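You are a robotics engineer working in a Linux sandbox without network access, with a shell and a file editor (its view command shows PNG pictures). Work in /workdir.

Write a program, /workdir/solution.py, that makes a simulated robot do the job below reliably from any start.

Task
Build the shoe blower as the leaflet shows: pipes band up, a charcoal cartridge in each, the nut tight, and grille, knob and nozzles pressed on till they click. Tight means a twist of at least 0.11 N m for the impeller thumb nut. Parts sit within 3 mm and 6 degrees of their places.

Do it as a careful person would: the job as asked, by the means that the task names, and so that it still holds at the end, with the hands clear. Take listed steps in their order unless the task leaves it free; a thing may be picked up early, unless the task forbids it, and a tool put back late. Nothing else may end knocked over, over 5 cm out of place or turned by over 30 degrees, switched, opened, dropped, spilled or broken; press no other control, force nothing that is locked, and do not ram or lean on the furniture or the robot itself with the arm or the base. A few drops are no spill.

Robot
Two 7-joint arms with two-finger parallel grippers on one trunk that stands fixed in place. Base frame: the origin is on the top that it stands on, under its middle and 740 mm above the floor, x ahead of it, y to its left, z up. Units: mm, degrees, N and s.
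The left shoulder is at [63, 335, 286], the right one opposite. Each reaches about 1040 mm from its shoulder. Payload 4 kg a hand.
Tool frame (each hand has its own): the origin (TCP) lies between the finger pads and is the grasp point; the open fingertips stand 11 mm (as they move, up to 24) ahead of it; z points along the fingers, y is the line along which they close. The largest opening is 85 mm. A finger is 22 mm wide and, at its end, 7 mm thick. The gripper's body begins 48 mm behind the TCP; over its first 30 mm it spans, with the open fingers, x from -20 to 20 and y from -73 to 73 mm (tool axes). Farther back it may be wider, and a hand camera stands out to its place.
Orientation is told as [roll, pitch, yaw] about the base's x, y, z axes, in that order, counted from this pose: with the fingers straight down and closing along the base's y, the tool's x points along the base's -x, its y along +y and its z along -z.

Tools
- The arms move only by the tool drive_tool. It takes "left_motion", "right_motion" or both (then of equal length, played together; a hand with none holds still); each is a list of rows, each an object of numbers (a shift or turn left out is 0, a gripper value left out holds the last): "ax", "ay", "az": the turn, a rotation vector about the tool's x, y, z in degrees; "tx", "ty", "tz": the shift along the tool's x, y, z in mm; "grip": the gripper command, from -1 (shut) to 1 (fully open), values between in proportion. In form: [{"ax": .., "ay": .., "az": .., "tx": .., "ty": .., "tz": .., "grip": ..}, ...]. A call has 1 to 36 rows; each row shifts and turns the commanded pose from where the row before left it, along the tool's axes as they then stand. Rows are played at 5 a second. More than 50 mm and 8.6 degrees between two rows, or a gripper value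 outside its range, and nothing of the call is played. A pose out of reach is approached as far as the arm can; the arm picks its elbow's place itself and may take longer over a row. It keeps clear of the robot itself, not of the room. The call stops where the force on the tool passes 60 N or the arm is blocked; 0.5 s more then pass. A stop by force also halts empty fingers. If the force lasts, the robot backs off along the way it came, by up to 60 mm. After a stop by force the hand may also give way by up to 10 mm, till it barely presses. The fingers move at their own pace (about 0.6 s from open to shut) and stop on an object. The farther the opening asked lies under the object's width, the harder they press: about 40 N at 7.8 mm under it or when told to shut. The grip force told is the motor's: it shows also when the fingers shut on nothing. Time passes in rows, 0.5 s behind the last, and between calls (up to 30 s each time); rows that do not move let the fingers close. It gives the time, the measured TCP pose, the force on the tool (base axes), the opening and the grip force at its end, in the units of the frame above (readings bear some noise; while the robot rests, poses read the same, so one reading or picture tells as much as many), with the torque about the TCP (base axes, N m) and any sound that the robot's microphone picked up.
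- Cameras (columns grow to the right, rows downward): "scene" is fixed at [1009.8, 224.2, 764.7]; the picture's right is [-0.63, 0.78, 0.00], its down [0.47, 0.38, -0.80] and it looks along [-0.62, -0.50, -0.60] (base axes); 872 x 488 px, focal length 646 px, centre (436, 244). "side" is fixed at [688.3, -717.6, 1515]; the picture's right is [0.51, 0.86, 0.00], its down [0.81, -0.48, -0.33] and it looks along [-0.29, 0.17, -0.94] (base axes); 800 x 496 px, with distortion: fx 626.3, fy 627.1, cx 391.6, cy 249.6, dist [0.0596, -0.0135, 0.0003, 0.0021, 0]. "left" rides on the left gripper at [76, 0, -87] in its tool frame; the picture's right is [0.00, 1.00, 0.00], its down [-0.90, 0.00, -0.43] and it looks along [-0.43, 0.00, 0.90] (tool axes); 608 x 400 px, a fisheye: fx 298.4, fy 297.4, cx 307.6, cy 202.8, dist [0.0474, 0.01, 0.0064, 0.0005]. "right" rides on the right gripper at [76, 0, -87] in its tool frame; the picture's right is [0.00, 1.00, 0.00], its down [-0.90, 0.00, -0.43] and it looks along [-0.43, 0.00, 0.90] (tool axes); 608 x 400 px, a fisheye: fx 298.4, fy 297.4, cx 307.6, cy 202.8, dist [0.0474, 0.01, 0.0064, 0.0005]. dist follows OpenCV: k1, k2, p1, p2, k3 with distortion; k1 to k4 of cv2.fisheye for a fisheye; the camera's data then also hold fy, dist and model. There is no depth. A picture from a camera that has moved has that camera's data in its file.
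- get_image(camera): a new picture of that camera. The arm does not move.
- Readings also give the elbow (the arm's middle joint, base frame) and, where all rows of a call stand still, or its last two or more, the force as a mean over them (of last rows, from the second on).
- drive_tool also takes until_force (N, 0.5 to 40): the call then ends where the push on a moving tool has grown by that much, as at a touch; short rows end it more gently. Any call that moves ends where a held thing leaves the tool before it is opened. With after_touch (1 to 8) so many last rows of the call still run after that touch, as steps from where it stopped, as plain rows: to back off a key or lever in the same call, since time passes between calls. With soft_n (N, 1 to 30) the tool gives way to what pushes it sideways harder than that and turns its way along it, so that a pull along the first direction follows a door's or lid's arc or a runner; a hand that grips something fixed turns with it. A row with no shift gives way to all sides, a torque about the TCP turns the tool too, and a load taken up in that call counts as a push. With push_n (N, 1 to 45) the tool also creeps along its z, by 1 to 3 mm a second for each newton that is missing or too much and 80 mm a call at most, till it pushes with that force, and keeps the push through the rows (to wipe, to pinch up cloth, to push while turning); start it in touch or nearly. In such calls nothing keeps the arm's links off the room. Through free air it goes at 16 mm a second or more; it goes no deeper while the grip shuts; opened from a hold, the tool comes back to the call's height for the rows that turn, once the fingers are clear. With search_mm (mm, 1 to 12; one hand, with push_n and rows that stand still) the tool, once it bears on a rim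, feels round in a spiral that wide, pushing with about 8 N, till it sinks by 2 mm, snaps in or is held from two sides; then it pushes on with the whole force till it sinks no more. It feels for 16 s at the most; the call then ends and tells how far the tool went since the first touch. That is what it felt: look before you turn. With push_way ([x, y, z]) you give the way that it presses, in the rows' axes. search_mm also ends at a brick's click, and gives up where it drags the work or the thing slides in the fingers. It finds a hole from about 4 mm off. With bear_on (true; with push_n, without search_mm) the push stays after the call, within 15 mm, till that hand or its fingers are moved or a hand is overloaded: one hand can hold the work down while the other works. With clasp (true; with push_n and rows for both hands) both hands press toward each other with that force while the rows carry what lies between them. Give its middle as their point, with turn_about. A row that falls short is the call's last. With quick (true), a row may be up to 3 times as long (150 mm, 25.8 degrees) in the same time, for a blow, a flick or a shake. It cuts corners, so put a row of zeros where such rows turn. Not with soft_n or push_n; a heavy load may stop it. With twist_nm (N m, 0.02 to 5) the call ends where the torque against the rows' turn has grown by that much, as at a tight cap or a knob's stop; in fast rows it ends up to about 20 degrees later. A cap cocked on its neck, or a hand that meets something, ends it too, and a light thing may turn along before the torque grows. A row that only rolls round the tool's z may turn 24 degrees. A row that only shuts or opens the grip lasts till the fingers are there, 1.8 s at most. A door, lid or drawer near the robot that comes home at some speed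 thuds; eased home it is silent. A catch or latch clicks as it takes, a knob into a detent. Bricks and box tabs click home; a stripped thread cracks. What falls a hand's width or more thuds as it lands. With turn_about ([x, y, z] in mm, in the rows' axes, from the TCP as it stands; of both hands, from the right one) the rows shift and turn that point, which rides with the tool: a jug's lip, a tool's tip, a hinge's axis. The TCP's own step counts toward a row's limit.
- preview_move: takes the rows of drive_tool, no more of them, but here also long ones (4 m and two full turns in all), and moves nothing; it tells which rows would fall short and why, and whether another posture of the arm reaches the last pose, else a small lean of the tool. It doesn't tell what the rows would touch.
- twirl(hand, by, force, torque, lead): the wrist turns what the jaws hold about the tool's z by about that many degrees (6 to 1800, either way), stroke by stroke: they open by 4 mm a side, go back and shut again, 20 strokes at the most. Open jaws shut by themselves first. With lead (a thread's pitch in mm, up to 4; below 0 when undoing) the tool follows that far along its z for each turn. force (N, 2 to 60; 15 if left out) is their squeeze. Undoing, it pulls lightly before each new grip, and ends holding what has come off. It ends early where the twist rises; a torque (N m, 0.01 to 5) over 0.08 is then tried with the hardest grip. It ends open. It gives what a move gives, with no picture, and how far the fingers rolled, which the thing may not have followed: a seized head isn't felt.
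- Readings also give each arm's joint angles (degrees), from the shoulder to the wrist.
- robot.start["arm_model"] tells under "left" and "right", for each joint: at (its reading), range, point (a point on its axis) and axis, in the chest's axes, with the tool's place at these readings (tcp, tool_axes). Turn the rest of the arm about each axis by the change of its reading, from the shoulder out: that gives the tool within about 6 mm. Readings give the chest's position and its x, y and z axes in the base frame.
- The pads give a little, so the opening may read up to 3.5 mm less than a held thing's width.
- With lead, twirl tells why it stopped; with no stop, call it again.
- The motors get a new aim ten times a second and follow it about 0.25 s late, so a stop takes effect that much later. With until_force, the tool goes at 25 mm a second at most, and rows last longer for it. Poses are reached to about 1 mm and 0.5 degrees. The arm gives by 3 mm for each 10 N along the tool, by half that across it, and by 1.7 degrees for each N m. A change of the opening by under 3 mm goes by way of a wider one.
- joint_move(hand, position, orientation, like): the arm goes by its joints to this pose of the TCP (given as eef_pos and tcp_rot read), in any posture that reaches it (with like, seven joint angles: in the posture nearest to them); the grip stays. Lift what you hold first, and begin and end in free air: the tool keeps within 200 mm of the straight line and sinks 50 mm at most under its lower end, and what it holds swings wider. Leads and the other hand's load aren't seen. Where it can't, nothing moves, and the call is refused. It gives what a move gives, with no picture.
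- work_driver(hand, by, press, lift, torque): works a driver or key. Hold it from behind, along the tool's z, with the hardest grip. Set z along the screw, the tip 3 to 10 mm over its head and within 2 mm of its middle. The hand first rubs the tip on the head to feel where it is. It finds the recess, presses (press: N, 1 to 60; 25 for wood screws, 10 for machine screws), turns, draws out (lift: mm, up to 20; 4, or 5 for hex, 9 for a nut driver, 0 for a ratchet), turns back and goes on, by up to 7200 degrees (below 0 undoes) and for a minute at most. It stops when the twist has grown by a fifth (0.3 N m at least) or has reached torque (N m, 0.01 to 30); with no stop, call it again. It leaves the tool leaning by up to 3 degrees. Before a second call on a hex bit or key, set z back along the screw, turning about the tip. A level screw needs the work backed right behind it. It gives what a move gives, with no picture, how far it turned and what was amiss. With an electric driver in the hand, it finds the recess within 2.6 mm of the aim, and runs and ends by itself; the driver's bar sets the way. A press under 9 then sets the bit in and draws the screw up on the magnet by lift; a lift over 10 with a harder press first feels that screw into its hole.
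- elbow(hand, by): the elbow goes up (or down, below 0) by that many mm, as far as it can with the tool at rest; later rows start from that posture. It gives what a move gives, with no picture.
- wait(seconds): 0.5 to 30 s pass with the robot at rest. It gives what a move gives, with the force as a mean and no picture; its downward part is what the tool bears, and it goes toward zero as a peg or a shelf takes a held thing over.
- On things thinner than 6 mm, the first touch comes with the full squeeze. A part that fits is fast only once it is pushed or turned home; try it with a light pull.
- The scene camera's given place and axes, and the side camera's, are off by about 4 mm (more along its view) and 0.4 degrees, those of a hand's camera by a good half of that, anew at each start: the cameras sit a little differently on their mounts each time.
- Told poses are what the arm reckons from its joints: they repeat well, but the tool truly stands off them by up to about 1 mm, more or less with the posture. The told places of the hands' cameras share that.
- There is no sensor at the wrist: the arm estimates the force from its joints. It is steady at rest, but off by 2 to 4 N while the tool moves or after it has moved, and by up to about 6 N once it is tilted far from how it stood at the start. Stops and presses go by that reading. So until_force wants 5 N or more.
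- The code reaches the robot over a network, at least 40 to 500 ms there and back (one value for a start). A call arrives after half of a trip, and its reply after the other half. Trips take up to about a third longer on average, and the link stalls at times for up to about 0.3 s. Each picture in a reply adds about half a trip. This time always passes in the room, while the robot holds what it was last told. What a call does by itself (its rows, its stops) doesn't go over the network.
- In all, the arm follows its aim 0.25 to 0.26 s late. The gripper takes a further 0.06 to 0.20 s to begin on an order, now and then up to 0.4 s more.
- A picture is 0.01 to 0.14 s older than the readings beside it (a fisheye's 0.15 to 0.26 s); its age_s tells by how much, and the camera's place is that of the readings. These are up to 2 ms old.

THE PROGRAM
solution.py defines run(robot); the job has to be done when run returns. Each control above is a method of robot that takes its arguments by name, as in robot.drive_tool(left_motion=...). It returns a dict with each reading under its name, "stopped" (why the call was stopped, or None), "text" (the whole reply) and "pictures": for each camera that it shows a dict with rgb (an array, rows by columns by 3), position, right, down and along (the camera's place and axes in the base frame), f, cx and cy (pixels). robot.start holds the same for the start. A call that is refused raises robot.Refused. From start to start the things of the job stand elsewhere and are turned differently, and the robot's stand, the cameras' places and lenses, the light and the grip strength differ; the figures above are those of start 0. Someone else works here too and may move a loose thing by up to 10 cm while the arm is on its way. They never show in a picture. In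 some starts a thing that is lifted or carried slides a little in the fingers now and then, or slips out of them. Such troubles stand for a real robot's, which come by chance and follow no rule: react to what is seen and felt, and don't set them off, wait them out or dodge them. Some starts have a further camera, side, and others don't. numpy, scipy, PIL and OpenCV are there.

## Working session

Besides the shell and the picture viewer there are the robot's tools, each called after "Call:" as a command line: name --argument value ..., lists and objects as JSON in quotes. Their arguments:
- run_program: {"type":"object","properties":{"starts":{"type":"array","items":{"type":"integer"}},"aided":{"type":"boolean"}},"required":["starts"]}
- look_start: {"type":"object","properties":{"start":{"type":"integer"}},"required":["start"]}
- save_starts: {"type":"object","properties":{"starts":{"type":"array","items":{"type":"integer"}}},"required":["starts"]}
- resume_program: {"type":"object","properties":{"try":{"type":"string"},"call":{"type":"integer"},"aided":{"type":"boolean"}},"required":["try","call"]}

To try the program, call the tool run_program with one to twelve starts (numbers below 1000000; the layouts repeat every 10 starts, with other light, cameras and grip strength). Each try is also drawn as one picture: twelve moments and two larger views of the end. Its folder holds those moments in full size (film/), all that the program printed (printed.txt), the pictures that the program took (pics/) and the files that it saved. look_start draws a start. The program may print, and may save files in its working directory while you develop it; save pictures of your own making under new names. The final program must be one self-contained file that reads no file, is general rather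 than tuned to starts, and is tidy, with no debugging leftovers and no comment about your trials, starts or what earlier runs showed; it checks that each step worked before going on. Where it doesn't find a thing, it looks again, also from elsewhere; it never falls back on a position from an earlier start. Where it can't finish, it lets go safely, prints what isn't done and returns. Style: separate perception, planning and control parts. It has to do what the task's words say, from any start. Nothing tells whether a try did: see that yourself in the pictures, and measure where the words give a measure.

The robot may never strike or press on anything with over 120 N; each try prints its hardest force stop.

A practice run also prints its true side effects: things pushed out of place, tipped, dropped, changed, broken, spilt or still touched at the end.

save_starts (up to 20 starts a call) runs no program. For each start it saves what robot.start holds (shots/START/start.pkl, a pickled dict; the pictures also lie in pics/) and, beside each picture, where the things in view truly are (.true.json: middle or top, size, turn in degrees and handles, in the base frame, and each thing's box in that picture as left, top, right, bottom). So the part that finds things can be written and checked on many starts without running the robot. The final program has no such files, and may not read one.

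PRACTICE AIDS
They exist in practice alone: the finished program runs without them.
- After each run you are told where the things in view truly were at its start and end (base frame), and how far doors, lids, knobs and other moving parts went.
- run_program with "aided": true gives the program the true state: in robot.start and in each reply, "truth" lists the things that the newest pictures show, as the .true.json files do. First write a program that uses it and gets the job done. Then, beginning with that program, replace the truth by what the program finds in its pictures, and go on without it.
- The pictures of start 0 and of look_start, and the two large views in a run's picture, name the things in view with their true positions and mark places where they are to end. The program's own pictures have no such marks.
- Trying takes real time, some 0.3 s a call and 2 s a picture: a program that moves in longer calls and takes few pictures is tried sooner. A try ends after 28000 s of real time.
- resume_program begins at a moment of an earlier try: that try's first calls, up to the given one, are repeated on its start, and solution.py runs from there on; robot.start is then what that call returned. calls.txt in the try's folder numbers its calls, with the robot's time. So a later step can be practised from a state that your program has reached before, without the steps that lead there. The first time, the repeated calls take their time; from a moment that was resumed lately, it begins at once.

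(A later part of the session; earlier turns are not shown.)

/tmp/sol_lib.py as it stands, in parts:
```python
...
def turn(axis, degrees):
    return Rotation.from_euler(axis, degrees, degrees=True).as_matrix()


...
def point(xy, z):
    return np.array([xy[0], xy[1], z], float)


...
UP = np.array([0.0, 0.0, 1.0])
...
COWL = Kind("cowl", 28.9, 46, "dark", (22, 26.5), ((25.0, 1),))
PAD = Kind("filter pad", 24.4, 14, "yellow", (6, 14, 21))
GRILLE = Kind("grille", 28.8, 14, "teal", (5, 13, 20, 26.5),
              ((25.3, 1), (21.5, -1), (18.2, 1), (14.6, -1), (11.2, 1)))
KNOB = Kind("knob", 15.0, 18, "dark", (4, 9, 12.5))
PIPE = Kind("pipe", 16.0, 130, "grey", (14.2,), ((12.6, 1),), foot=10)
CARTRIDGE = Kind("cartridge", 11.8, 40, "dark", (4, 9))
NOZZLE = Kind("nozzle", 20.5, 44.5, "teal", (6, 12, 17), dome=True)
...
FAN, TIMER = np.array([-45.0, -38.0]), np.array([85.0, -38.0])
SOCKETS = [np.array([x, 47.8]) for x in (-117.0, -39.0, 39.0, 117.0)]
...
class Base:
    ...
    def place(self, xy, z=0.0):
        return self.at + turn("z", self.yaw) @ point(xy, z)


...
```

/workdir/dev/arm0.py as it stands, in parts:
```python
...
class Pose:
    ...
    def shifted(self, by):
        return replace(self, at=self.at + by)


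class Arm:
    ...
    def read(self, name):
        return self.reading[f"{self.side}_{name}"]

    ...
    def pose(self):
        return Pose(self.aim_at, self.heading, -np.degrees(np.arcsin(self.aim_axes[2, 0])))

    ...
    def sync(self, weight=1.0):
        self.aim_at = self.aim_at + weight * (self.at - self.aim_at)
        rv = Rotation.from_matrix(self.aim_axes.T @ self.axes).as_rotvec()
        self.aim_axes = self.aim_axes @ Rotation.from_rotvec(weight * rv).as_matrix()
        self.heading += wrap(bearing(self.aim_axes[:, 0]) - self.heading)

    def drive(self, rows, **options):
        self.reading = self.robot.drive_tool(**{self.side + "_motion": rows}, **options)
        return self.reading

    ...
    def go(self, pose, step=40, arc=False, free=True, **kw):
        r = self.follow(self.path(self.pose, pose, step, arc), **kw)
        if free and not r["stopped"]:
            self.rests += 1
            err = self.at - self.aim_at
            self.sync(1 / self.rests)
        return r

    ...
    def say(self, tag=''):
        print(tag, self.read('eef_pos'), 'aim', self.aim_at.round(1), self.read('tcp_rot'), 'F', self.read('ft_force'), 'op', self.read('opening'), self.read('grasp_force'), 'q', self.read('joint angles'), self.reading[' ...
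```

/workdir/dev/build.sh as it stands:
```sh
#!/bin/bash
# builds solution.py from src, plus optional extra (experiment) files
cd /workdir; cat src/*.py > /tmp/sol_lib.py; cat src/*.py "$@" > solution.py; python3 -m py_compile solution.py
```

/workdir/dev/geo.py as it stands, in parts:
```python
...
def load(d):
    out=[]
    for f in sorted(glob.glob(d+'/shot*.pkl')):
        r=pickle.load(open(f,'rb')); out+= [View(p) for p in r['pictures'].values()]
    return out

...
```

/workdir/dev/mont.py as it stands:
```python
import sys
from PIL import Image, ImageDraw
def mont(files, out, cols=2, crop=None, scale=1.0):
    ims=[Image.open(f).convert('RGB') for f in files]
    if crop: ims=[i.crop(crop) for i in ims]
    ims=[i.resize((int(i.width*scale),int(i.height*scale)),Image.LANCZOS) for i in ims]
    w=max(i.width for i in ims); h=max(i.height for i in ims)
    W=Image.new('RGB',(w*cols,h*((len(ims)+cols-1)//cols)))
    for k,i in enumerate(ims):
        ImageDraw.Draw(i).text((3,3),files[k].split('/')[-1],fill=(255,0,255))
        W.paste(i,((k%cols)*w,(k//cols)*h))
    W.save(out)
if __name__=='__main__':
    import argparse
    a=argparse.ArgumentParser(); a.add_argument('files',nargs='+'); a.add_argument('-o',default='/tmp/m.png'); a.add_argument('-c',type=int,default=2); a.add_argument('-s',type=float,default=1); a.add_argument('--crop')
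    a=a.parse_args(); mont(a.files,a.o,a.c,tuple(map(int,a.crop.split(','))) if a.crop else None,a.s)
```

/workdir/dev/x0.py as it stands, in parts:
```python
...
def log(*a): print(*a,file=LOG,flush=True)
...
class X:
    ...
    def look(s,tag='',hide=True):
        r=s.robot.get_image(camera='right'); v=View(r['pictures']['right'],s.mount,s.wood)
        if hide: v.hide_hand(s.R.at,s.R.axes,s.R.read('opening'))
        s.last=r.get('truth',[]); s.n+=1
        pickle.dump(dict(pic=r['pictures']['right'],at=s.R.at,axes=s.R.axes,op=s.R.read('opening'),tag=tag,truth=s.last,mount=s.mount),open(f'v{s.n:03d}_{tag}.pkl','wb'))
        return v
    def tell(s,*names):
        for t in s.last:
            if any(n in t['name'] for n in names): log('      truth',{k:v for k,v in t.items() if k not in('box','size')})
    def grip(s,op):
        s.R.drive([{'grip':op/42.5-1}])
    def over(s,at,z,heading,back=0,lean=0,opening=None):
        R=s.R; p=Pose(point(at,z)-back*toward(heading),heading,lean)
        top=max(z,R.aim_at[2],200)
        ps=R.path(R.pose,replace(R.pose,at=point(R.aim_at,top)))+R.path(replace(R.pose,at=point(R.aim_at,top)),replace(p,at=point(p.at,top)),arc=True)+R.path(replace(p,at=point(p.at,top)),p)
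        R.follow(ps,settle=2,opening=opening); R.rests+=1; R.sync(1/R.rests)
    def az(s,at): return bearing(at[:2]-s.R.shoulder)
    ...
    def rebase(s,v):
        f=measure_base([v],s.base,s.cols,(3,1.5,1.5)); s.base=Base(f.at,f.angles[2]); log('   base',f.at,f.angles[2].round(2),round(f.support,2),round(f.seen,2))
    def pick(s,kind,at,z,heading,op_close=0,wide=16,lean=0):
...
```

```bash
cd /workdir && cut -c1-600 runs/007_start7/log.txt; python3 dev/mont.py $(ls runs/007_start7/pics/*right.png | tail -n 12) -c 4 -s 1 --crop 104,80,504,400
```

```text
['stopped', 'text', 'clock', 'left_eef_pos', 'left_tcp_rot', 'left_ft_force', 'left_mean force', 'left_torque', 'left_opening', 'left_grasp_force', 'left_joint angles', 'left_elbow', 'right_eef_pos', 'right_tcp_rot', 'right_ft_force', 'right_mean force', 'right_torque', 'right_opening', 'right_grasp_force', 'right_joint angles', 'right_elbow', "right joints allow a turn about the tool's z of", 'chest position', 'chest axes', 'truth', 'pictures', 'arm_model']
18.69999999999998
   part nut [ 696.73 -314.12   -0.04] 0.8
down           t=112.8 at [ 696.1 -314.6   25.5] aim-at [0.6 0.5 0.5] F [0.5, 0.2, 0.0] T [-0.04, 0.13, -0.08] op 38.4 0.1 |  {}
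shut           t=114.5 at [ 696.3 -314.6   25.7] aim-at [0.4 0.5 0.3] F [0.2, 0.3, -0.3] T [-0.05, -0.01, 0.0] op 21.6 16.2 |  {}
up             t=116.4 at [ 696.2 -314.5   68.2] aim-at [ 0.5  0.4 -0.2] F [-0.3, 0.8, -3.2] T [-0.01, -0.02, -0.14] op 21.6 16.3 |  {}
      truth {'name': 'impeller thumb nut', 'centre': [697.0, -314.0, 48.0], 'yaw': 112.0, 'tilt': 1, 'foot_top_z': [42.0, 55.0]}
   base [ 443.1  -173.54   -0.24] 132.15 0.83 0.39
above          t=122.2 at [ 501.  -181.5  124.3] aim-at [ 0.5  0.1 -0.3] F [-1.4, 0.8, 0.6] T [0.09, -0.33, 0.13] op 21.6 15.7 |  {}
      truth {'name': 'impeller thumb nut', 'centre': [502.0, -181.0, 105.0], 'yaw': 129.0, 'tilt': 1, 'foot_top_z': [99.0, 111.0]}
touch          t=125.8 at [ 501.2 -182.   110.9] aim-at [0. 0. 0.] F [-0.7, 0.7, 2.8] T [-0.02, -0.09, -0.03] op 21.6 16.5 | stopped in row 12 : FORCE {}
      truth {'name': 'impeller thumb nut', 'centre': [502.0, -182.0, 91.0], 'yaw': 127.0, 'tilt': 0, 'foot_top_z': [85.0, 97.0]}
search         t=141.1 at [ 503.2 -181.4  107.5] aim-at [-2.  -0.6  3.4] F [1.0, 0.8, 0.6] T [0.09, 0.05, 0.22] op 21.2 15.3 | stopped in row 3 : it sank and bears again, or is held from two sides {'the right tool went since the first touch': [1.9, 0.5, -3.1]}
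      truth {'name': 'impeller thumb nut', 'centre': [502.0, -182.0, 91.0], 'yaw': 124.0, 'tilt': 0, 'foot_top_z': [85.0, 97.0]}
twirl          t=163.7 at [ 501.1 -182.1  106.4] aim-at [2.1 0.7 1.1] F [0.6, -0.5, -0.5] T [0.25, 0.17, 0.11] op 32.4 0.0 |  {'fingers rolled': 360.0, 'strokes': 3}
      TEXT clock: 163.7 / fingers rolled: 360.0 / strokes: 3
      truth {'name': 'blower base', 'centre': [443.0, -175.0, 45.0], 'yaw': 132.0, 'tilt': 0, 'foot_top_z': [0.0, 90.0]}
      truth {'name': 'fan impeller', 'centre': [501.0, -182.0, 70.0], 'yaw': 130.0, 'tilt': 0, 'foot_top_z': [61.0, 79.0]}
      truth {'name': 'impeller thumb nut', 'centre': [502.0, -182.0, 90.0], 'yaw': 124.0, 'tilt': 0, 'foot_top_z': [84.0, 96.0]}
twirl          t=195.3 at [ 501.1 -181.7  105.7] aim-at [2.1 0.3 1.8] F [0.2, -0.8, -0.5] T [0.15, 0.05, 0.07] op 32.4 0.1 |  {'fingers rolled': 360.0, 'strokes': 3}
      TEXT clock: 195.3 / fingers rolled: 360.0 / strokes: 3
      truth {'name': 'blower base', 'centre': [443.0, -175.0, 45.0], 'yaw': 132.0, 'tilt': 0, 'foot_top_z': [0.0, 90.0]}
      truth {'name': 'fan impeller', 'centre': [501.0, -182.0, 70.0], 'yaw': 130.0, 'tilt': 0, 'foot_top_z': [61.0, 79.0]}
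      truth {'name': 'impeller thumb nut', 'centre': [502.0, -182.0, 89.0], 'yaw': 124.0, 'tilt': 0, 'foot_top_z': [83.0, 95.0]}
twirl          t=226.8 at [ 501.2 -181.8  105.1] aim-at [2.  0.4 2.4] F [0.4, -1.7, 1.7] T [0.45, 0.14, -0.04] op 32.4 0.1 |  {'fingers rolled': 360.0, 'strokes': 3}
      TEXT clock: 226.8 / fingers rolled: 360.0 / strokes: 3
      truth {'name': 'blower base', 'centre': [443.0, -175.0, 45.0], 'yaw': 132.0, 'tilt': 0, 'foot_top_z': [0.0, 90.0]}
      truth {'name': 'fan impeller', 'centre': [501.0, -182.0, 70.0], 'yaw': 130.0, 'tilt': 0, 'foot_top_z': [61.0, 79.0]}
      truth {'name': 'impeller thumb nut', 'centre': [502.0, -182.0, 88.0], 'yaw': 124.0, 'tilt': 0, 'foot_top_z': [82.0, 94.0]}
twirl          t=258.5 at [ 501.5 -181.7  104. ] aim-at [1.7 0.3 3.5] F [-1.1, 0.1, 0.3] T [0.24, -0.11, -0.04] op 32.4 0.0 |  {'fingers rolled': 360.0, 'strokes': 3}
      TEXT clock: 258.5 / fingers rolled: 360.0 / strokes: 3
      truth {'name': 'blower base', 'centre': [443.0, -175.0, 45.0], 'yaw': 132.0, 'tilt': 0, 'foot_top_z': [0.0, 90.0]}
      truth {'name': 'fan impeller', 'centre': [502.0, -182.0, 70.0], 'yaw': 130.0, 'tilt': 0, 'foot_top_z': [61.0, 79.0]}
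      truth {'name': 'impeller thumb nut', 'centre': [502.0, -182.0, 87.0], 'yaw': 123.0, 'tilt': 0, 'foot_top_z': [81.0, 93.0]}
```

View /tmp/m.png

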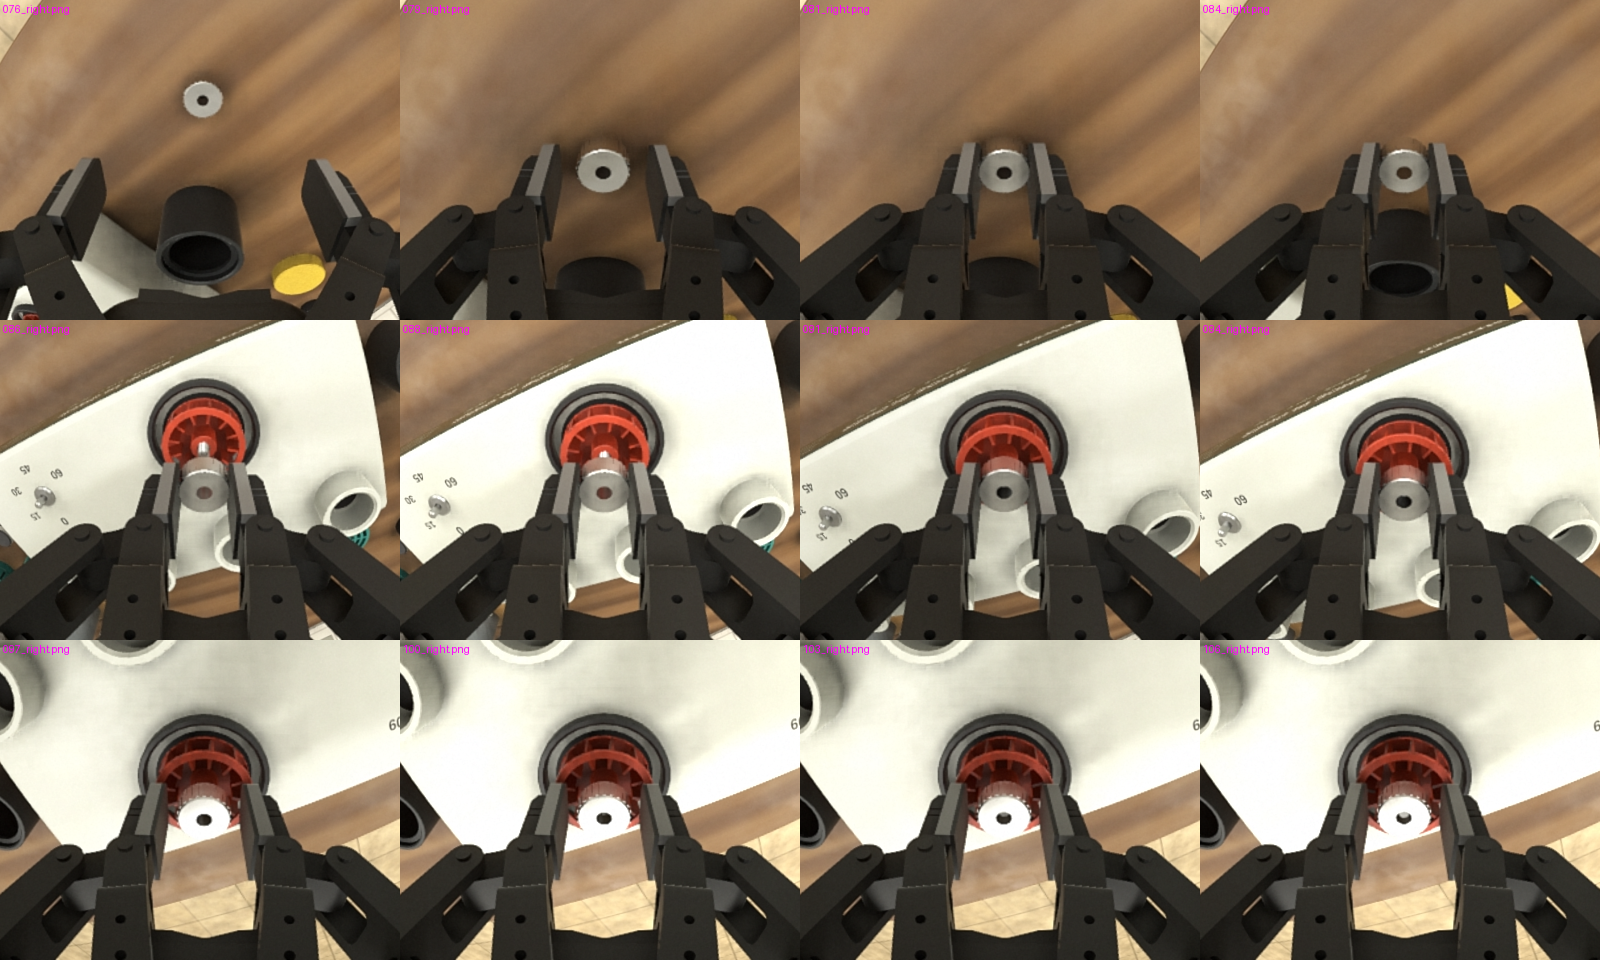

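```bash
cd /workdir
cat > /tmp/e3.py <<'EOF'
def run(robot):
    x=X(robot); R,L=x.R,x.L
    log(R.heading, R.read('joint angles'))
    R.go(R.pose.shifted(UP*3.5),settle=2,free=False); x.say('up')
    for by,tq in ((1080,0.15),(180,0.15),(90,0.2),(90,0.3),(90,0.45),(90,0.7),(90,1.0)):
        R.reading=robot.twirl(hand='right',by=by,force=15,torque=tq,lead=1.0); x.say(f'twirl{tq}',True); x.look('tw'); x.tell('nut','imp','base'); log(R.read('joint angles'))
EOF
dev/build.sh dev/arm0.py dev/x0.py /tmp/e3.py; tail -n 3 runs/007_start7/calls.txt
```

```text
80 227.0 s get_image
81 258.5 s twirl
82 258.7 s get_image
```

Call:
resume_program --try "007_start7" --call 81 --aided true

```text
start 7: the program ran to its end; ended at 411 s after 15 calls; force stops 0; side effects: none; picture: runs/008_start7/film.png
truly, at the start (base frame, mm): blower base middle [443.0, -175.0, 45.0], turned 132.0 degrees; fan impeller middle [680.0, -240.0, 9.0], turned 120.0 degrees; fan cowl middle [599.0, -315.0, 23.0], turned 126.0 degrees; filter pad middle [523.0, -409.0, 7.0], turned 128.0 degrees; air pipe middle [242.0, -166.0, 75.0], turned 143.0 degrees; charcoal cartridge middle [318.0, -28.0, 20.0], turned 150.0 degrees; air pipe middle [190.0, -127.0, 75.0], turned 143.0 degrees; charcoal cartridge middle [326.0, 49.0, 20.0], turned 110.0 degrees; air pipe middle [139.0, -88.0, 75.0], turned 143.0 degrees; charcoal cartridge middle [276.0, 140.0, 20.0], turned 114.0 degrees; air pipe middle [87.0, -49.0, 75.0], turned 143.0 degrees; charcoal cartridge middle [131.0, 107.0, 20.0], turned 111.0 degrees; impeller thumb nut middle [697.0, -314.0, 6.0], turned 112.0 degrees; intake grille middle [413.0, -368.0, 7.0], turned 119.0 degrees; timer knob middle [447.0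, -447.0, 9.0], turned 150.0 degrees; air nozzle middle [249.0, -59.0, 22.0], turned 122.0 degrees
truly, at the end (base frame, mm): blower base middle [443.0, -175.0, 45.0], turned 132.0 degrees; fan impeller middle [502.0, -182.0, 70.0], turned 129.0 degrees; fan cowl middle [599.0, -315.0, 23.0], turned 126.0 degrees; filter pad middle [523.0, -409.0, 7.0], turned 128.0 degrees; air pipe middle [242.0, -166.0, 75.0], turned 143.0 degrees; charcoal cartridge middle [318.0, -28.0, 20.0], turned 150.0 degrees; air pipe middle [190.0, -127.0, 75.0], turned 143.0 degrees; charcoal cartridge middle [326.0, 49.0, 20.0], turned 110.0 degrees; air pipe middle [139.0, -88.0, 75.0], turned 143.0 degrees; charcoal cartridge middle [276.0, 140.0, 20.0], turned 114.0 degrees; air pipe middle [87.0, -49.0, 75.0], turned 143.0 degrees; charcoal cartridge middle [131.0, 107.0, 20.0], turned 111.0 degrees; impeller thumb nut middle [502.0, -181.0, 85.0], turned 99.0 degrees; intake grille middle [413.0, -368.0, 7.0], turned 119.0 degrees; timer knob middle [447.0, -447.0, 9.0], turned 150.0 degrees; air nozzle middle [249.0, -59.0, 22.0], turned 122.0 degrees
```

```bash
cd /workdir && cut -c1-400 runs/008_start7/log.txt | grep -v "blower base\|fan impeller"
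```

```text
-161.29999999999998 [48.0, 40.0, 45.6, 102.0, -35.3, 51.6, -148.4]
up             t=259.9 at [ 501.7 -181.   107.1] aim-at [-0.6 -0.7  0.4] F [-0.8, 0.4, -1.1] T [0.0, -0.23, -0.1] op 32.4 0.1 |  {}
twirl0.15      t=324.4 at [ 501.3 -182.1  105.4] aim-at [-0.2  0.4  2.1] F [0.4, 0.2, -0.3] T [0.08, 0.15, 0.07] op 32.4 0.1 | the twist at the wrist rose to the torque asked for {'fingers rolled': 712.0, 'strokes': 6}
      TEXT clock: 324.4 / fingers rolled: 712.0 / strokes: 6 / stopped: the twist at the wrist rose to the torque asked for
      truth {'name': 'impeller thumb nut', 'centre': [502.0, -181.0, 85.0], 'yaw': 118.0, 'tilt': 0, 'foot_top_z': [79.0, 91.0]}
[38.1, 35.7, 30.1, 102.3, -24.8, 46.6, -103.3]
twirl0.15      t=336.1 at [ 501.3 -182.4  105.2] aim-at [-0.2  0.7  2.3] F [-0.8, -0.8, 0.2] T [0.33, -0.02, -0.04] op 32.4 0.2 | the twist at the wrist rose to the torque asked for {'fingers rolled': 2.0, 'strokes': 2}
      TEXT clock: 336.1 / fingers rolled: 2.0 / strokes: 2 / stopped: the twist at the wrist rose to the torque asked for
      truth {'name': 'impeller thumb nut', 'centre': [502.0, -181.0, 85.0], 'yaw': 115.0, 'tilt': 0, 'foot_top_z': [79.0, 91.0]}
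[38.4, 36.0, 30.9, 102.0, -25.5, 47.3, -105.8]
twirl0.2       t=348.0 at [ 501.1 -182.7  105.1] aim-at [0.  1.  2.4] F [-0.2, 1.1, 0.2] T [-0.16, -0.06, 0.01] op 32.4 0.0 | the twist at the wrist rose to the torque asked for {'fingers rolled': 2.0, 'strokes': 2}
      TEXT clock: 348.0 / fingers rolled: 2.0 / strokes: 2 / stopped: the twist at the wrist rose to the torque asked for
      truth {'name': 'impeller thumb nut', 'centre': [502.0, -181.0, 85.0], 'yaw': 110.0, 'tilt': 0, 'foot_top_z': [79.0, 91.0]}
[38.8, 36.3, 31.9, 101.9, -26.3, 47.9, -108.9]
twirl0.3       t=360.0 at [ 501.1 -182.4  105. ] aim-at [0.  0.7 2.5] F [-0.2, 0.2, -0.6] T [0.26, 0.0, 0.11] op 32.4 0.1 | the twist at the wrist rose to the torque asked for {'fingers rolled': 2.0, 'strokes': 2}
      TEXT clock: 360.0 / fingers rolled: 2.0 / strokes: 2 / stopped: the twist at the wrist rose to the torque asked for
      truth {'name': 'impeller thumb nut', 'centre': [502.0, -181.0, 85.0], 'yaw': 102.0, 'tilt': 0, 'foot_top_z': [79.0, 91.0]}
[40.5, 36.8, 34.6, 102.0, -28.4, 48.5, -117.0]
twirl0.45      t=376.0 at [ 501.9 -181.7  105.1] aim-at [-0.8  0.   2.4] F [0.4, 0.4, -0.5] T [0.16, 0.12, -0.09] op 32.4 0.0 |  {'fingers rolled': 90.0, 'strokes': 2}
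      TEXT clock: 376.0 / fingers rolled: 90.0 / strokes: 2
      truth {'name': 'impeller thumb nut', 'centre': [502.0, -181.0, 85.0], 'yaw': 100.0, 'tilt': 0, 'foot_top_z': [79.0, 91.0]}
[45.5, 38.8, 42.5, 102.2, -34.4, 50.7, -141.7]
twirl0.7       t=390.4 at [ 500.8 -181.9  105.9] aim-at [0.3 0.2 1.6] F [1.1, -0.7, -0.6] T [0.39, 0.16, -0.04] op 32.4 0.1 |  {'fingers rolled': 90.0, 'strokes': 2}
      TEXT clock: 390.4 / fingers rolled: 90.0 / strokes: 2
      truth {'name': 'impeller thumb nut', 'centre': [502.0, -181.0, 85.0], 'yaw': 100.0, 'tilt': 0, 'foot_top_z': [79.0, 91.0]}
[49.7, 40.9, 49.9, 103.0, -40.2, 53.1, -165.6]
twirl1.0       t=411.0 at [ 501.6 -181.8  105.2] aim-at [-0.5  0.1  2.3] F [0.9, -0.5, 0.3] T [0.27, 0.05, 0.04] op 32.4 0.1 |  {'fingers rolled': 90.0, 'strokes': 2}
      TEXT clock: 411.0 / fingers rolled: 90.0 / strokes: 2
      truth {'name': 'impeller thumb nut', 'centre': [502.0, -181.0, 85.0], 'yaw': 99.0, 'tilt': 0, 'foot_top_z': [79.0, 91.0]}
[45.2, 38.4, 42.1, 102.8, -34.5, 49.9, -140.3]
```

```bash
cd /workdir
cat >> dev/x0.py <<'EOF'
    def put(s,kind,xy,z_above,z_end,h,force=10,lean=0,at=None):
        R=s.R; t=s.base.place(xy)
        s.over(t,z_above+15,h,lean=lean); s.rebase(s.look('hover')); t=s.base.place(xy)
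        R.go(Pose(point(t,z_above),h,lean),settle=2,free=False); s.say('above'); s.look('above'); s.tell(kind.name)
        R.go(Pose(point(t,z_end),h,lean),step=2,until_force=force,free=False); s.say('touch'); s.look('in'); s.tell(kind.name)
        return t
    def leave(s,kind,h,rise=60,lean=0):
        R=s.R; s.grip(min(85,2*kind.radius+16)); s.say('open'); R.go(R.pose.shifted(UP*rise),step=20,settle=2,free=False); s.say('up'); s.look('done'); s.tell(kind.name)
EOF
cat > /tmp/e4.py <<'EOF'
def run(robot):
    x=X(robot); R,L=x.R,x.L
    x.mount=np.array([ 0.21,  3.65, -0.02, -0.37, -0.01, -0.05]); x.base=Base(np.array([442.98,-173.43,0]),132.14)
    R.go(R.pose.shifted(UP*60),step=20)
    hb=132.14-90
    x.cols=[(*FAN,23,58,91)]
    at=np.array([599.,-315,0]); x.pick(COWL,at,45,x.az(at)+30)
    x.put(COWL,FAN,142,90,hb)
    R.drive([{}]*3,push_n=10); x.say('push'); R.sync(); x.look('p'); x.tell('cowl')
    x.leave(COWL,hb)
    x.cols=[(*FAN,29,58,104)]
    at=np.array([523.,-409,0]); x.pick(PAD,at,28,x.az(at),op_close=45)
    x.put(PAD,FAN,140,126,hb)
    x.leave(PAD,hb)
    x.cols=[(*FAN,29,58,118)]
    at=np.array([413.,-368,0]); x.pick(GRILLE,at,23,x.az(at)+50)
    x.put(GRILLE,FAN,145,110,hb)
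    for n in (10,15,20,30):
        R.drive([{}]*4,push_n=n); x.say(f'push{n}'); R.sync(); x.look('p'); x.tell('grille','pad')
    x.leave(GRILLE,hb)
    at=np.array([447.,-447,0]); x.pick(KNOB,at,26,x.az(at)+50)
    x.put(KNOB,TIMER,115,70,hb)
    for n in (10,15,20,30):
        R.drive([{}]*4,push_n=n); x.say(f'push{n}'); R.sync(); x.look('p'); x.tell('knob')
    x.leave(KNOB,hb)
    R.drive([{}])
EOF
dev/build.sh dev/arm0.py dev/x0.py /tmp/e4.py; sed -n '82,90p' runs/008_start7/calls.txt; head -3 runs/008_start7/calls.txt
```

```text
82 259.9 s drive_tool
83 324.4 s twirl
84 324.6 s get_image
85 336.1 s twirl
86 336.4 s get_image
87 348.0 s twirl
88 348.3 s get_image
89 360.0 s twirl
90 360.3 s get_image
1 3.7 s drive_tool
2 7.8 s drive_tool
3 8.1 s get_image
```

Call:
resume_program --try "008_start7" --call 87 --aided true

```text
start 7: the program ran to its end; ended at 469 s after 92 calls; force stops 0; side effects: none; picture: runs/009_start7/film.png
truly, at the start (base frame, mm): blower base middle [443.0, -175.0, 45.0], turned 132.0 degrees; fan impeller middle [680.0, -240.0, 9.0], turned 120.0 degrees; fan cowl middle [599.0, -315.0, 23.0], turned 126.0 degrees; filter pad middle [523.0, -409.0, 7.0], turned 128.0 degrees; air pipe middle [242.0, -166.0, 75.0], turned 143.0 degrees; charcoal cartridge middle [318.0, -28.0, 20.0], turned 150.0 degrees; air pipe middle [190.0, -127.0, 75.0], turned 143.0 degrees; charcoal cartridge middle [326.0, 49.0, 20.0], turned 110.0 degrees; air pipe middle [139.0, -88.0, 75.0], turned 143.0 degrees; charcoal cartridge middle [276.0, 140.0, 20.0], turned 114.0 degrees; air pipe middle [87.0, -49.0, 75.0], turned 143.0 degrees; charcoal cartridge middle [131.0, 107.0, 20.0], turned 111.0 degrees; impeller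 thumb nut middle [697.0, -314.0, 6.0], turned 112.0 degrees; intake grille middle [413.0, -368.0, 7.0], turned 119.0 degrees; timer knob middle [447.0, -447.0, 9.0], turned 150.0 degrees; air nozzle middle [249.0, -59.0, 22.0], turned 122.0 degrees
truly, at the end (base frame, mm): blower base middle [443.0, -175.0, 45.0], turned 132.0 degrees; fan cowl middle [502.0, -181.0, 81.0], turned 137.0 degrees; filter pad middle [523.0, -409.0, 7.0], turned 127.0 degrees; air pipe middle [242.0, -166.0, 75.0], turned 143.0 degrees; charcoal cartridge middle [318.0, -28.0, 20.0], turned 150.0 degrees; air pipe middle [190.0, -127.0, 75.0], turned 143.0 degrees; charcoal cartridge middle [326.0, 49.0, 20.0], turned 110.0 degrees; air pipe middle [139.0, -88.0, 75.0], turned 143.0 degrees; charcoal cartridge middle [276.0, 140.0, 20.0], turned 114.0 degrees; air pipe middle [87.0, -49.0, 75.0], turned 143.0 degrees; charcoal cartridge middle [131.0, 107.0, 20.0], turned 111.0 degrees; intake grille middle [502.0, -181.0, 111.0], turned 117.0 degrees; timer knob middle [414.0, -86.0, 69.0], turned 158.0 degrees; air nozzle middle [249.0, -59.0, 22.0], turned 122.0 degrees; air nozzle middle [255.0, 40.0, 22.0], turned 134.0 degrees; air nozzle middle [196.0, 2.0, 22.0], turned 121.0 degrees
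```

```bash
cd /workdir && cut -c1-330 runs/009_start7/log.txt | sed "s/'name': //; s/'centre': //; s/T \[[^]]*\]//"; cat > dev/vm.py <<'EOF'
import sys,glob,pickle,re
from PIL import Image, ImageDraw
# montage of pickled views: vm.py RUN regex [cols] [crop]
d,pat=sys.argv[1],sys.argv[2]; cols=int(sys.argv[3]) if len(sys.argv)>3 else 5
crop=tuple(map(int,sys.argv[4].split(','))) if len(sys.argv)>4 else (144,100,464,390)
F=[f for f in sorted(glob.glob(f'/workdir/runs/{d}/v*.pkl')) if re.search(pat,f.split('/')[-1])]
w,h=crop[2]-crop[0],crop[3]-crop[1]; W=Image.new('RGB',(w*cols,h*((len(F)+cols-1)//cols)))
for k,f in enumerate(F):
    i=Image.fromarray(pickle.load(open(f,'rb'))['pic']['rgb']).crop(crop); ImageDraw.Draw(i).text((3,3),f.split('/')[-1][:-4],fill=(255,0,255)); W.paste(i,((k%cols)*w,(k//cols)*h))
W.save('/tmp/m.png')
EOF
python3 dev/vm.py 009_start7 'up_|above|_in|done|shut'
```

```text
   part cowl [ 598.56 -314.56   -0.2 ] 0.65
down           t=358.7 at [ 598.1 -314.7   44.9] aim-at [0.5 0.1 0.1] F [-0.7, 0.3, 1.7]  op 74.0 0.1 |  {}
shut           t=360.8 at [ 598.5 -314.7   45.3] aim-at [ 0.1  0.1 -0.3] F [-1.2, 0.3, 2.8]  op 57.6 33.0 |  {}
up             t=363.3 at [ 598.4 -314.   121.2] aim-at [ 0.2 -0.6 -0.2] F [0.2, -1.0, -1.5]  op 57.6 32.3 |  {}
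      truth {'fan cowl', [599.0, -314.0, 99.0], 'yaw': 126.0, 'tilt': 0, 'foot_top_z': [76.0, 122.0]}
   base [ 443.28 -173.65   -0.3 ] 132.16 0.57 0.5
above          t=368.3 at [ 501.7 -181.8  142.4] aim-at [-0.   0.3 -0.4] F [1.2, -0.3, 1.0]  op 57.6 33.7 |  {}
      truth {'fan cowl', [502.0, -181.0, 120.0], 'yaw': 137.0, 'tilt': 0, 'foot_top_z': [97.0, 143.0]}
touch          t=374.1 at [ 502.1 -181.2  103.4] aim-at [0. 0. 0.] F [0.1, -1.1, 0.7]  op 57.6 32.6 | stopped in row 23 : FORCE {}
      truth {'fan cowl', [502.0, -181.0, 81.0], 'yaw': 137.0, 'tilt': 0, 'foot_top_z': [58.0, 104.0]}
push           t=375.8 at [ 502.3 -181.2  103.4] aim-at [-0.2  0.   0. ] F [-1.0, -2.0, 9.3]  op 57.6 32.6 |  {}
      truth {'fan cowl', [503.0, -181.0, 81.0], 'yaw': 137.0, 'tilt': 0, 'foot_top_z': [58.0, 104.0]}
open           t=377.9 at [ 502.2 -181.3  103.4] aim-at [0.1 0.1 0. ] F [0.6, -0.7, -0.2]  op 73.6 0.0 |  {}
up             t=379.7 at [ 501.5 -181.5  158. ] aim-at [0.8 0.3 5.4] F [0.0, 0.5, -0.6]  op 73.6 0.1 |  {}
      truth {'fan cowl', [503.0, -181.0, 81.0], 'yaw': 137.0, 'tilt': 0, 'foot_top_z': [58.0, 104.0]}
   part filter pad [ 523.98 -408.65   -0.06] 0.94
down           t=386.8 at [ 523.7 -409.1   28. ] aim-at [0.3 0.4 0. ] F [0.5, -0.5, 1.0]  op 65.2 0.0 |  {}
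shut           t=388.3 at [ 523.8 -409.2   28.3] aim-at [ 0.2  0.5 -0.3] F [0.0, -0.4, 0.3]  op 45.6 0.6 |  {}
up             t=389.9 at [ 525.4 -408.8   48. ] aim-at [0. 0. 0.] F [1.4, 0.4, 0.1]  op 45.6 0.1 | stopped in row 3 : the held thing left the tool {}
      truth {'filter pad', [523.0, -409.0, 7.0], 'yaw': 127.0, 'tilt': 0, 'foot_top_z': [0.0, 14.0]}
   base [ 443.11 -173.68   -0.13] 132.12 0.99 0.44
above          t=395.8 at [ 501.3 -181.6  139.7] aim-at [0.2 0.  0.3] F [0.0, -0.5, -0.7]  op 45.6 0.0 |  {}
      truth {'filter pad', [523.0, -409.0, 7.0], 'yaw': 127.0, 'tilt': 0, 'foot_top_z': [0.0, 14.0]}
touch          t=398.3 at [ 501.8 -181.4  126. ] aim-at [-0.3 -0.2  0. ] F [-0.3, 0.2, 0.3]  op 45.6 0.0 |  {}
      truth {'filter pad', [523.0, -409.0, 7.0], 'yaw': 127.0, 'tilt': 0, 'foot_top_z': [0.0, 14.0]}
open           t=399.8 at [ 501.8 -181.4  126. ] aim-at [-0.3 -0.2  0. ] F [-0.7, 0.0, -0.3]  op 65.6 0.1 |  {}
up             t=401.6 at [ 501.6 -181.3  186. ] aim-at [-0.1 -0.3  0. ] F [-0.8, -1.8, -0.3]  op 65.6 0.0 |  {}
      truth {'filter pad', [523.0, -409.0, 7.0], 'yaw': 127.0, 'tilt': 0, 'foot_top_z': [0.0, 14.0]}
   part grille [ 412.56 -367.63   -0.43] 0.93
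down           t=408.8 at [ 412.1 -368.2   22.5] aim-at [0.5 0.6 0.5] F [0.7, -1.2, 1.0]  op 74.4 0.1 |  {}
shut           t=410.9 at [ 412.4 -367.9   22.7] aim-at [0.2 0.3 0.3] F [0.5, -1.2, -0.4]  op 56.0 32.5 |  {}
up             t=412.8 at [ 412.5 -368.2   67. ] aim-at [0.1 0.6 0. ] F [1.2, 0.7, -1.0]  op 56.0 32.7 |  {}
      truth {'intake grille', [413.0, -368.0, 51.0], 'yaw': 118.0, 'tilt': 0, 'foot_top_z': [44.0, 58.0]}
   base [ 443.15 -173.47   -0.48] 132.03 0.58 0.45
above          t=418.2 at [ 501.2 -181.6  144.3] aim-at [0.3 0.1 0.7] F [-0.1, -0.5, 1.5]  op 56.0 32.7 |  {}
      truth {'intake grille', [502.0, -181.0, 129.0], 'yaw': 117.0, 'tilt': 0, 'foot_top_z': [122.0, 136.0]}
touch          t=422.0 at [ 501.7 -181.3  126.6] aim-at [0. 0. 0.] F [0.6, -2.2, 1.4]  op 56.0 32.3 | stopped in row 13 : FORCE {'heard': 'snap'}
      truth {'intake grille', [502.0, -181.0, 111.0], 'yaw': 117.0, 'tilt': 0, 'foot_top_z': [104.0, 118.0]}
push10         t=424.0 at [ 501.9 -181.2  126.5] aim-at [-0.2 -0.1  0.1] F [-2.1, -1.7, 10.7]  op 56.0 32.6 |  {}
      truth {'filter pad', [523.0, -409.0, 7.0], 'yaw': 127.0, 'tilt': 0, 'foot_top_z': [0.0, 14.0]}
      truth {'intake grille', [502.0, -181.0, 111.0], 'yaw': 117.0, 'tilt': 0, 'foot_top_z': [104.0, 118.0]}
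push15         t=425.9 at [ 501.9 -181.2  126.5] aim-at [0. 0. 0.] F [-2.1, -1.9, 15.9]  op 56.0 32.6 |  {}
      truth {'filter pad', [523.0, -409.0, 7.0], 'yaw': 127.0, 'tilt': 0, 'foot_top_z': [0.0, 14.0]}
      truth {'intake grille', [502.0, -181.0, 111.0], 'yaw': 117.0, 'tilt': 0, 'foot_top_z': [104.0, 118.0]}
push20         t=427.8 at [ 502.  -181.2  126.5] aim-at [-0.1  0.   0. ] F [-2.9, -2.3, 19.7]  op 56.0 32.3 |  {}
      truth {'filter pad', [523.0, -409.0, 7.0], 'yaw': 127.0, 'tilt': 0, 'foot_top_z': [0.0, 14.0]}
      truth {'intake grille', [502.0, -181.0, 111.0], 'yaw': 117.0, 'tilt': 0, 'foot_top_z': [104.0, 118.0]}
push30         t=429.7 at [ 502.1 -181.2  126.4] aim-at [-0.1  0.   0.1] F [-5.8, -3.3, 29.1]  op 56.0 32.3 |  {}
      truth {'filter pad', [523.0, -409.0, 7.0], 'yaw': 127.0, 'tilt': 0, 'foot_top_z': [0.0, 14.0]}
      truth {'intake grille', [502.0, -181.0, 111.0], 'yaw': 117.0, 'tilt': 0, 'foot_top_z': [104.0, 118.0]}
open           t=431.8 at [ 501.9 -181.3  126.4] aim-at [0.2 0.1 0. ] F [0.1, -1.9, 0.5]  op 74.0 0.0 |  {}
up             t=433.6 at [ 501.2 -181.2  170.9] aim-at [ 0.9  0.  15.5] F [0.4, 0.7, -2.3]  op 74.4 0.1 |  {}
      truth {'intake grille', [502.0, -181.0, 111.0], 'yaw': 117.0, 'tilt': 0, 'foot_top_z': [104.0, 118.0]}
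   part knob [ 447.82 -445.81   -0.05] 0.72
down           t=440.9 at [ 447.9 -446.3   25.5] aim-at [-0.1  0.5  0.5] F [1.1, -0.2, 1.9]  op 46.0 0.0 |  {}
shut           t=442.6 at [ 448.2 -446.5   25.8] aim-at [-0.4  0.7  0.2] F [0.5, -0.4, 0.7]  op 30.0 32.8 |  {}
up             t=444.6 at [ 447.7 -446.3   73.7] aim-at [0.1 0.5 0.3] F [0.3, -0.3, -2.3]  op 30.0 32.7 |  {}
      truth {'timer knob', [447.0, -447.0, 57.0], 'yaw': 150.0, 'tilt': 1, 'foot_top_z': [48.0, 66.0]}
   base [ 442.74 -174.16   -0.28] 132.1 0.95 0.33
above          t=451.1 at [414.4 -85.6 114. ] aim-at [-0.4 -0.   1. ] F [1.6, -0.4, 0.9]  op 30.0 32.8 |  {}
      truth {'timer knob', [414.0, -87.0, 98.0], 'yaw': 159.0, 'tilt': 0, 'foot_top_z': [88.0, 107.0]}
touch          t=455.8 at [414.7 -85.   85.8] aim-at [0. 0. 0.] F [1.2, -0.1, 1.2]  op 30.0 32.8 | stopped in row 18 : FORCE {'heard': 'snap'}
      truth {'timer knob', [414.0, -86.0, 69.0], 'yaw': 159.0, 'tilt': 0, 'foot_top_z': [60.0, 78.0]}
push10         t=457.6 at [414.7 -85.1  85.8] aim-at [0.  0.1 0. ] F [-0.8, -0.2, 8.8]  op 30.0 32.5 |  {}
      truth {'timer knob', [414.0, -86.0, 69.0], 'yaw': 159.0, 'tilt': 0, 'foot_top_z': [60.0, 78.0]}
push15         t=459.5 at [414.7 -85.2  85.7] aim-at [0.  0.1 0.1] F [-2.5, -0.9, 15.8]  op 30.0 32.8 |  {}
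      truth {'timer knob', [414.0, -86.0, 69.0], 'yaw': 159.0, 'tilt': 0, 'foot_top_z': [60.0, 78.0]}
push20         t=461.4 at [414.6 -85.2  85.7] aim-at [0.1 0.  0. ] F [-3.5, -1.6, 20.2]  op 30.0 32.3 |  {}
      truth {'timer knob', [414.0, -86.0, 69.0], 'yaw': 159.0, 'tilt': 0, 'foot_top_z': [60.0, 78.0]}
push30         t=463.3 at [415.4 -84.6  81.8] aim-at [-0.8 -0.6  3.9] F [-3.6, -2.2, 26.2]  op 30.0 32.5 |  {}
      truth {'timer knob', [414.0, -86.0, 69.0], 'yaw': 158.0, 'tilt': 0, 'foot_top_z': [60.0, 78.0]}
open           t=465.4 at [415.3 -84.7  81.7] aim-at [0.1 0.1 0.1] F [0.5, -0.2, 1.0]  op 45.6 0.0 |  {}
up             t=467.4 at [414.9 -85.2 129. ] aim-at [ 0.5  0.6 12.8] F [-0.4, -0.9, -1.4]  op 46.0 0.0 |  {}
      truth {'timer knob', [414.0, -86.0, 69.0], 'yaw': 158.0, 'tilt': 0, 'foot_top_z': [60.0, 78.0]}
```

View /tmp/m.png

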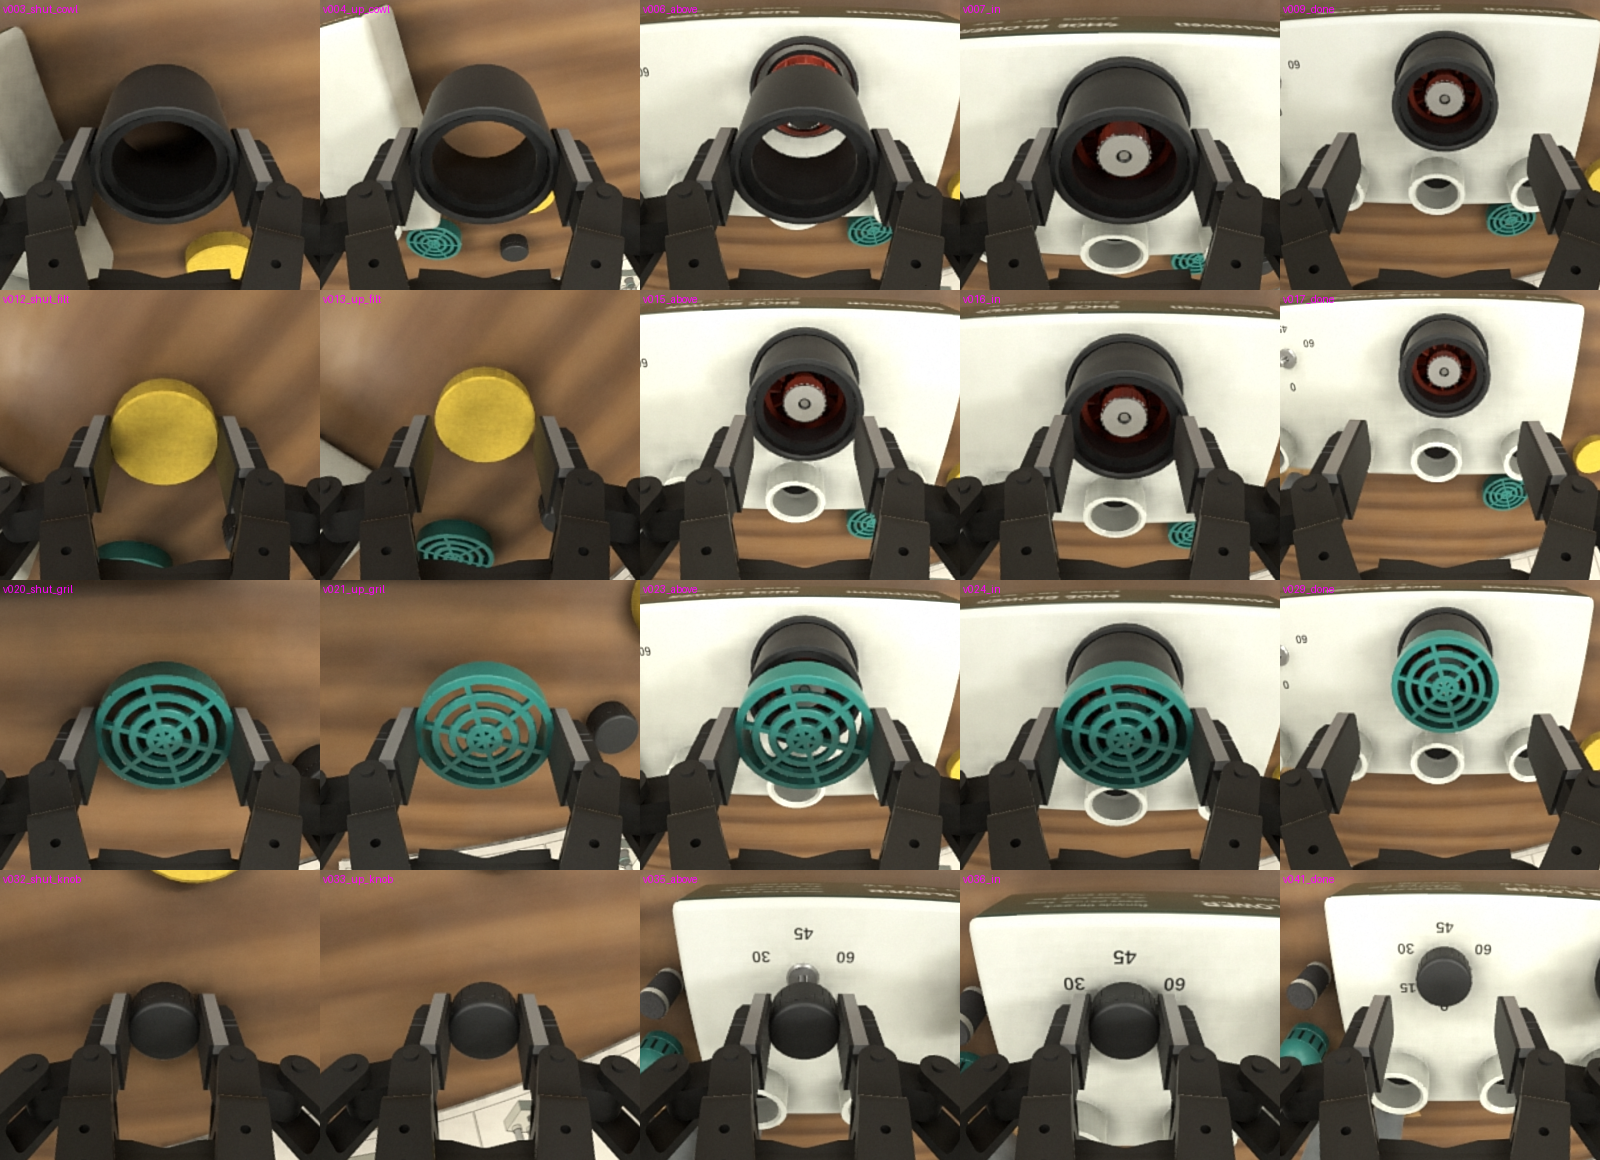

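```bash
cd /workdir
cat > /tmp/e5.py <<'EOF'
def run(robot):
    x=X(robot); R,L=x.R,x.L
    x.mount=np.array([ 0.21,  3.65, -0.02, -0.37, -0.01, -0.05]); x.base=Base(np.array([442.98,-173.43,0]),132.14)
    hb=132.14-90
    x.cols=[(*FAN,29,58,104)]
    at=np.array([523.,-409,0]); x.pick(PAD,at,28,x.az(at),op_close=37)
    x.put(PAD,FAN,140,127,hb)
    x.leave(PAD,hb)
    x.cols=[(*FAN,29,58,118)]
    at=np.array([413.,-368,0]); x.pick(GRILLE,at,23,x.az(at)+50)
    x.put(GRILLE,FAN,145,110,hb)
    x.leave(GRILLE,hb)
    R.go(R.pose.shifted(UP*60))
    at=np.array([242.,-166,10]); x.pick(PIPE,at,130,53-90)
    t=x.put(PIPE,SOCKETS[2],210,160,hb)
    x.leave(PIPE,hb,rise=80)
    x.cols+=[(*SOCKETS[2],16,58,188)]
    at=np.array([318.,-28,0]); x.pick(CARTRIDGE,at,52,x.az(at))
    R.go(R.pose.shifted(UP*150))
    x.put(CARTRIDGE,SOCKETS[2],250,205,hb)
    x.leave(CARTRIDGE,hb)
    at=np.array([255.,40,0]); x.pick(NOZZLE,at,28,x.az(at)+40)
    R.go(R.pose.shifted(UP*150))
    x.put(NOZZLE,SOCKETS[2],228,170,hb)
    for n in (15,20):
        R.go(R.pose.shifted(-UP*10),step=2,until_force=n,free=False); x.say(f'again{n}'); x.look('p'); x.tell('nozzle')
    x.leave(NOZZLE,hb)
    R.drive([{}])
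EOF
dev/build.sh dev/arm0.py dev/x0.py /tmp/e5.py; grep -n "379.7" runs/009_start7/calls.txt
```

```text
107:107 379.7 s drive_tool
```

Call:
resume_program --try "009_start7" --call 107 --aided true

```text
start 7: the program ran to its end; ended at 513 s after 98 calls; force stops 0; side effects: none; picture: runs/010_start7/film.png
truly, at the start (base frame, mm): blower base middle [443.0, -175.0, 45.0], turned 132.0 degrees; fan impeller middle [680.0, -240.0, 9.0], turned 120.0 degrees; fan cowl middle [599.0, -315.0, 23.0], turned 126.0 degrees; filter pad middle [523.0, -409.0, 7.0], turned 128.0 degrees; air pipe middle [242.0, -166.0, 75.0], turned 143.0 degrees; charcoal cartridge middle [318.0, -28.0, 20.0], turned 150.0 degrees; air pipe middle [190.0, -127.0, 75.0], turned 143.0 degrees; charcoal cartridge middle [326.0, 49.0, 20.0], turned 110.0 degrees; air pipe middle [139.0, -88.0, 75.0], turned 143.0 degrees; charcoal cartridge middle [276.0, 140.0, 20.0], turned 114.0 degrees; air pipe middle [87.0, -49.0, 75.0], turned 143.0 degrees; charcoal cartridge middle [131.0, 107.0, 20.0], turned 111.0 degrees; impeller thumb nut middle [697.0, -314.0, 6.0], turned 112.0 degrees; intake grille middle [413.0, -368.0, 7.0], turned 119.0 degrees; timer knob middle [447.0, -447.0, 9.0], turned 150.0 degrees; air nozzle middle [249.0, -59.0, 22.0], turned 122.0 degrees
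truly, at the end (base frame, mm): blower base middle [443.0, -175.0, 45.0], turned 132.0 degrees; fan cowl middle [502.0, -182.0, 81.0], turned 137.0 degrees; filter pad middle [501.0, -182.0, 106.0], turned 179.0 degrees; air pipe middle [382.0, -178.0, 123.0], turned -139.0 degrees; charcoal cartridge middle [382.0, -177.0, 183.0], turned 141.0 degrees; air pipe middle [190.0, -127.0, 75.0], turned 143.0 degrees; charcoal cartridge middle [326.0, 49.0, 20.0], turned 110.0 degrees; air pipe middle [139.0, -88.0, 75.0], turned 143.0 degrees; charcoal cartridge middle [276.0, 140.0, 20.0], turned 114.0 degrees; air pipe middle [87.0, -49.0, 75.0], turned 143.0 degrees; charcoal cartridge middle [131.0, 107.0, 20.0], turned 111.0 degrees; intake grille middle [502.0, -182.0, 111.0], turned 117.0 degrees; timer knob middle [447.0, -447.0, 9.0], turned 150.0 degrees; air nozzle middle [249.0, -59.0, 22.0], turned 122.0 degrees; air nozzle middle [384.0, -175.0, 202.0], turned 76.0 degrees; air nozzle middle [196.0, 2.0, 22.0], turned 121.0 degrees
```

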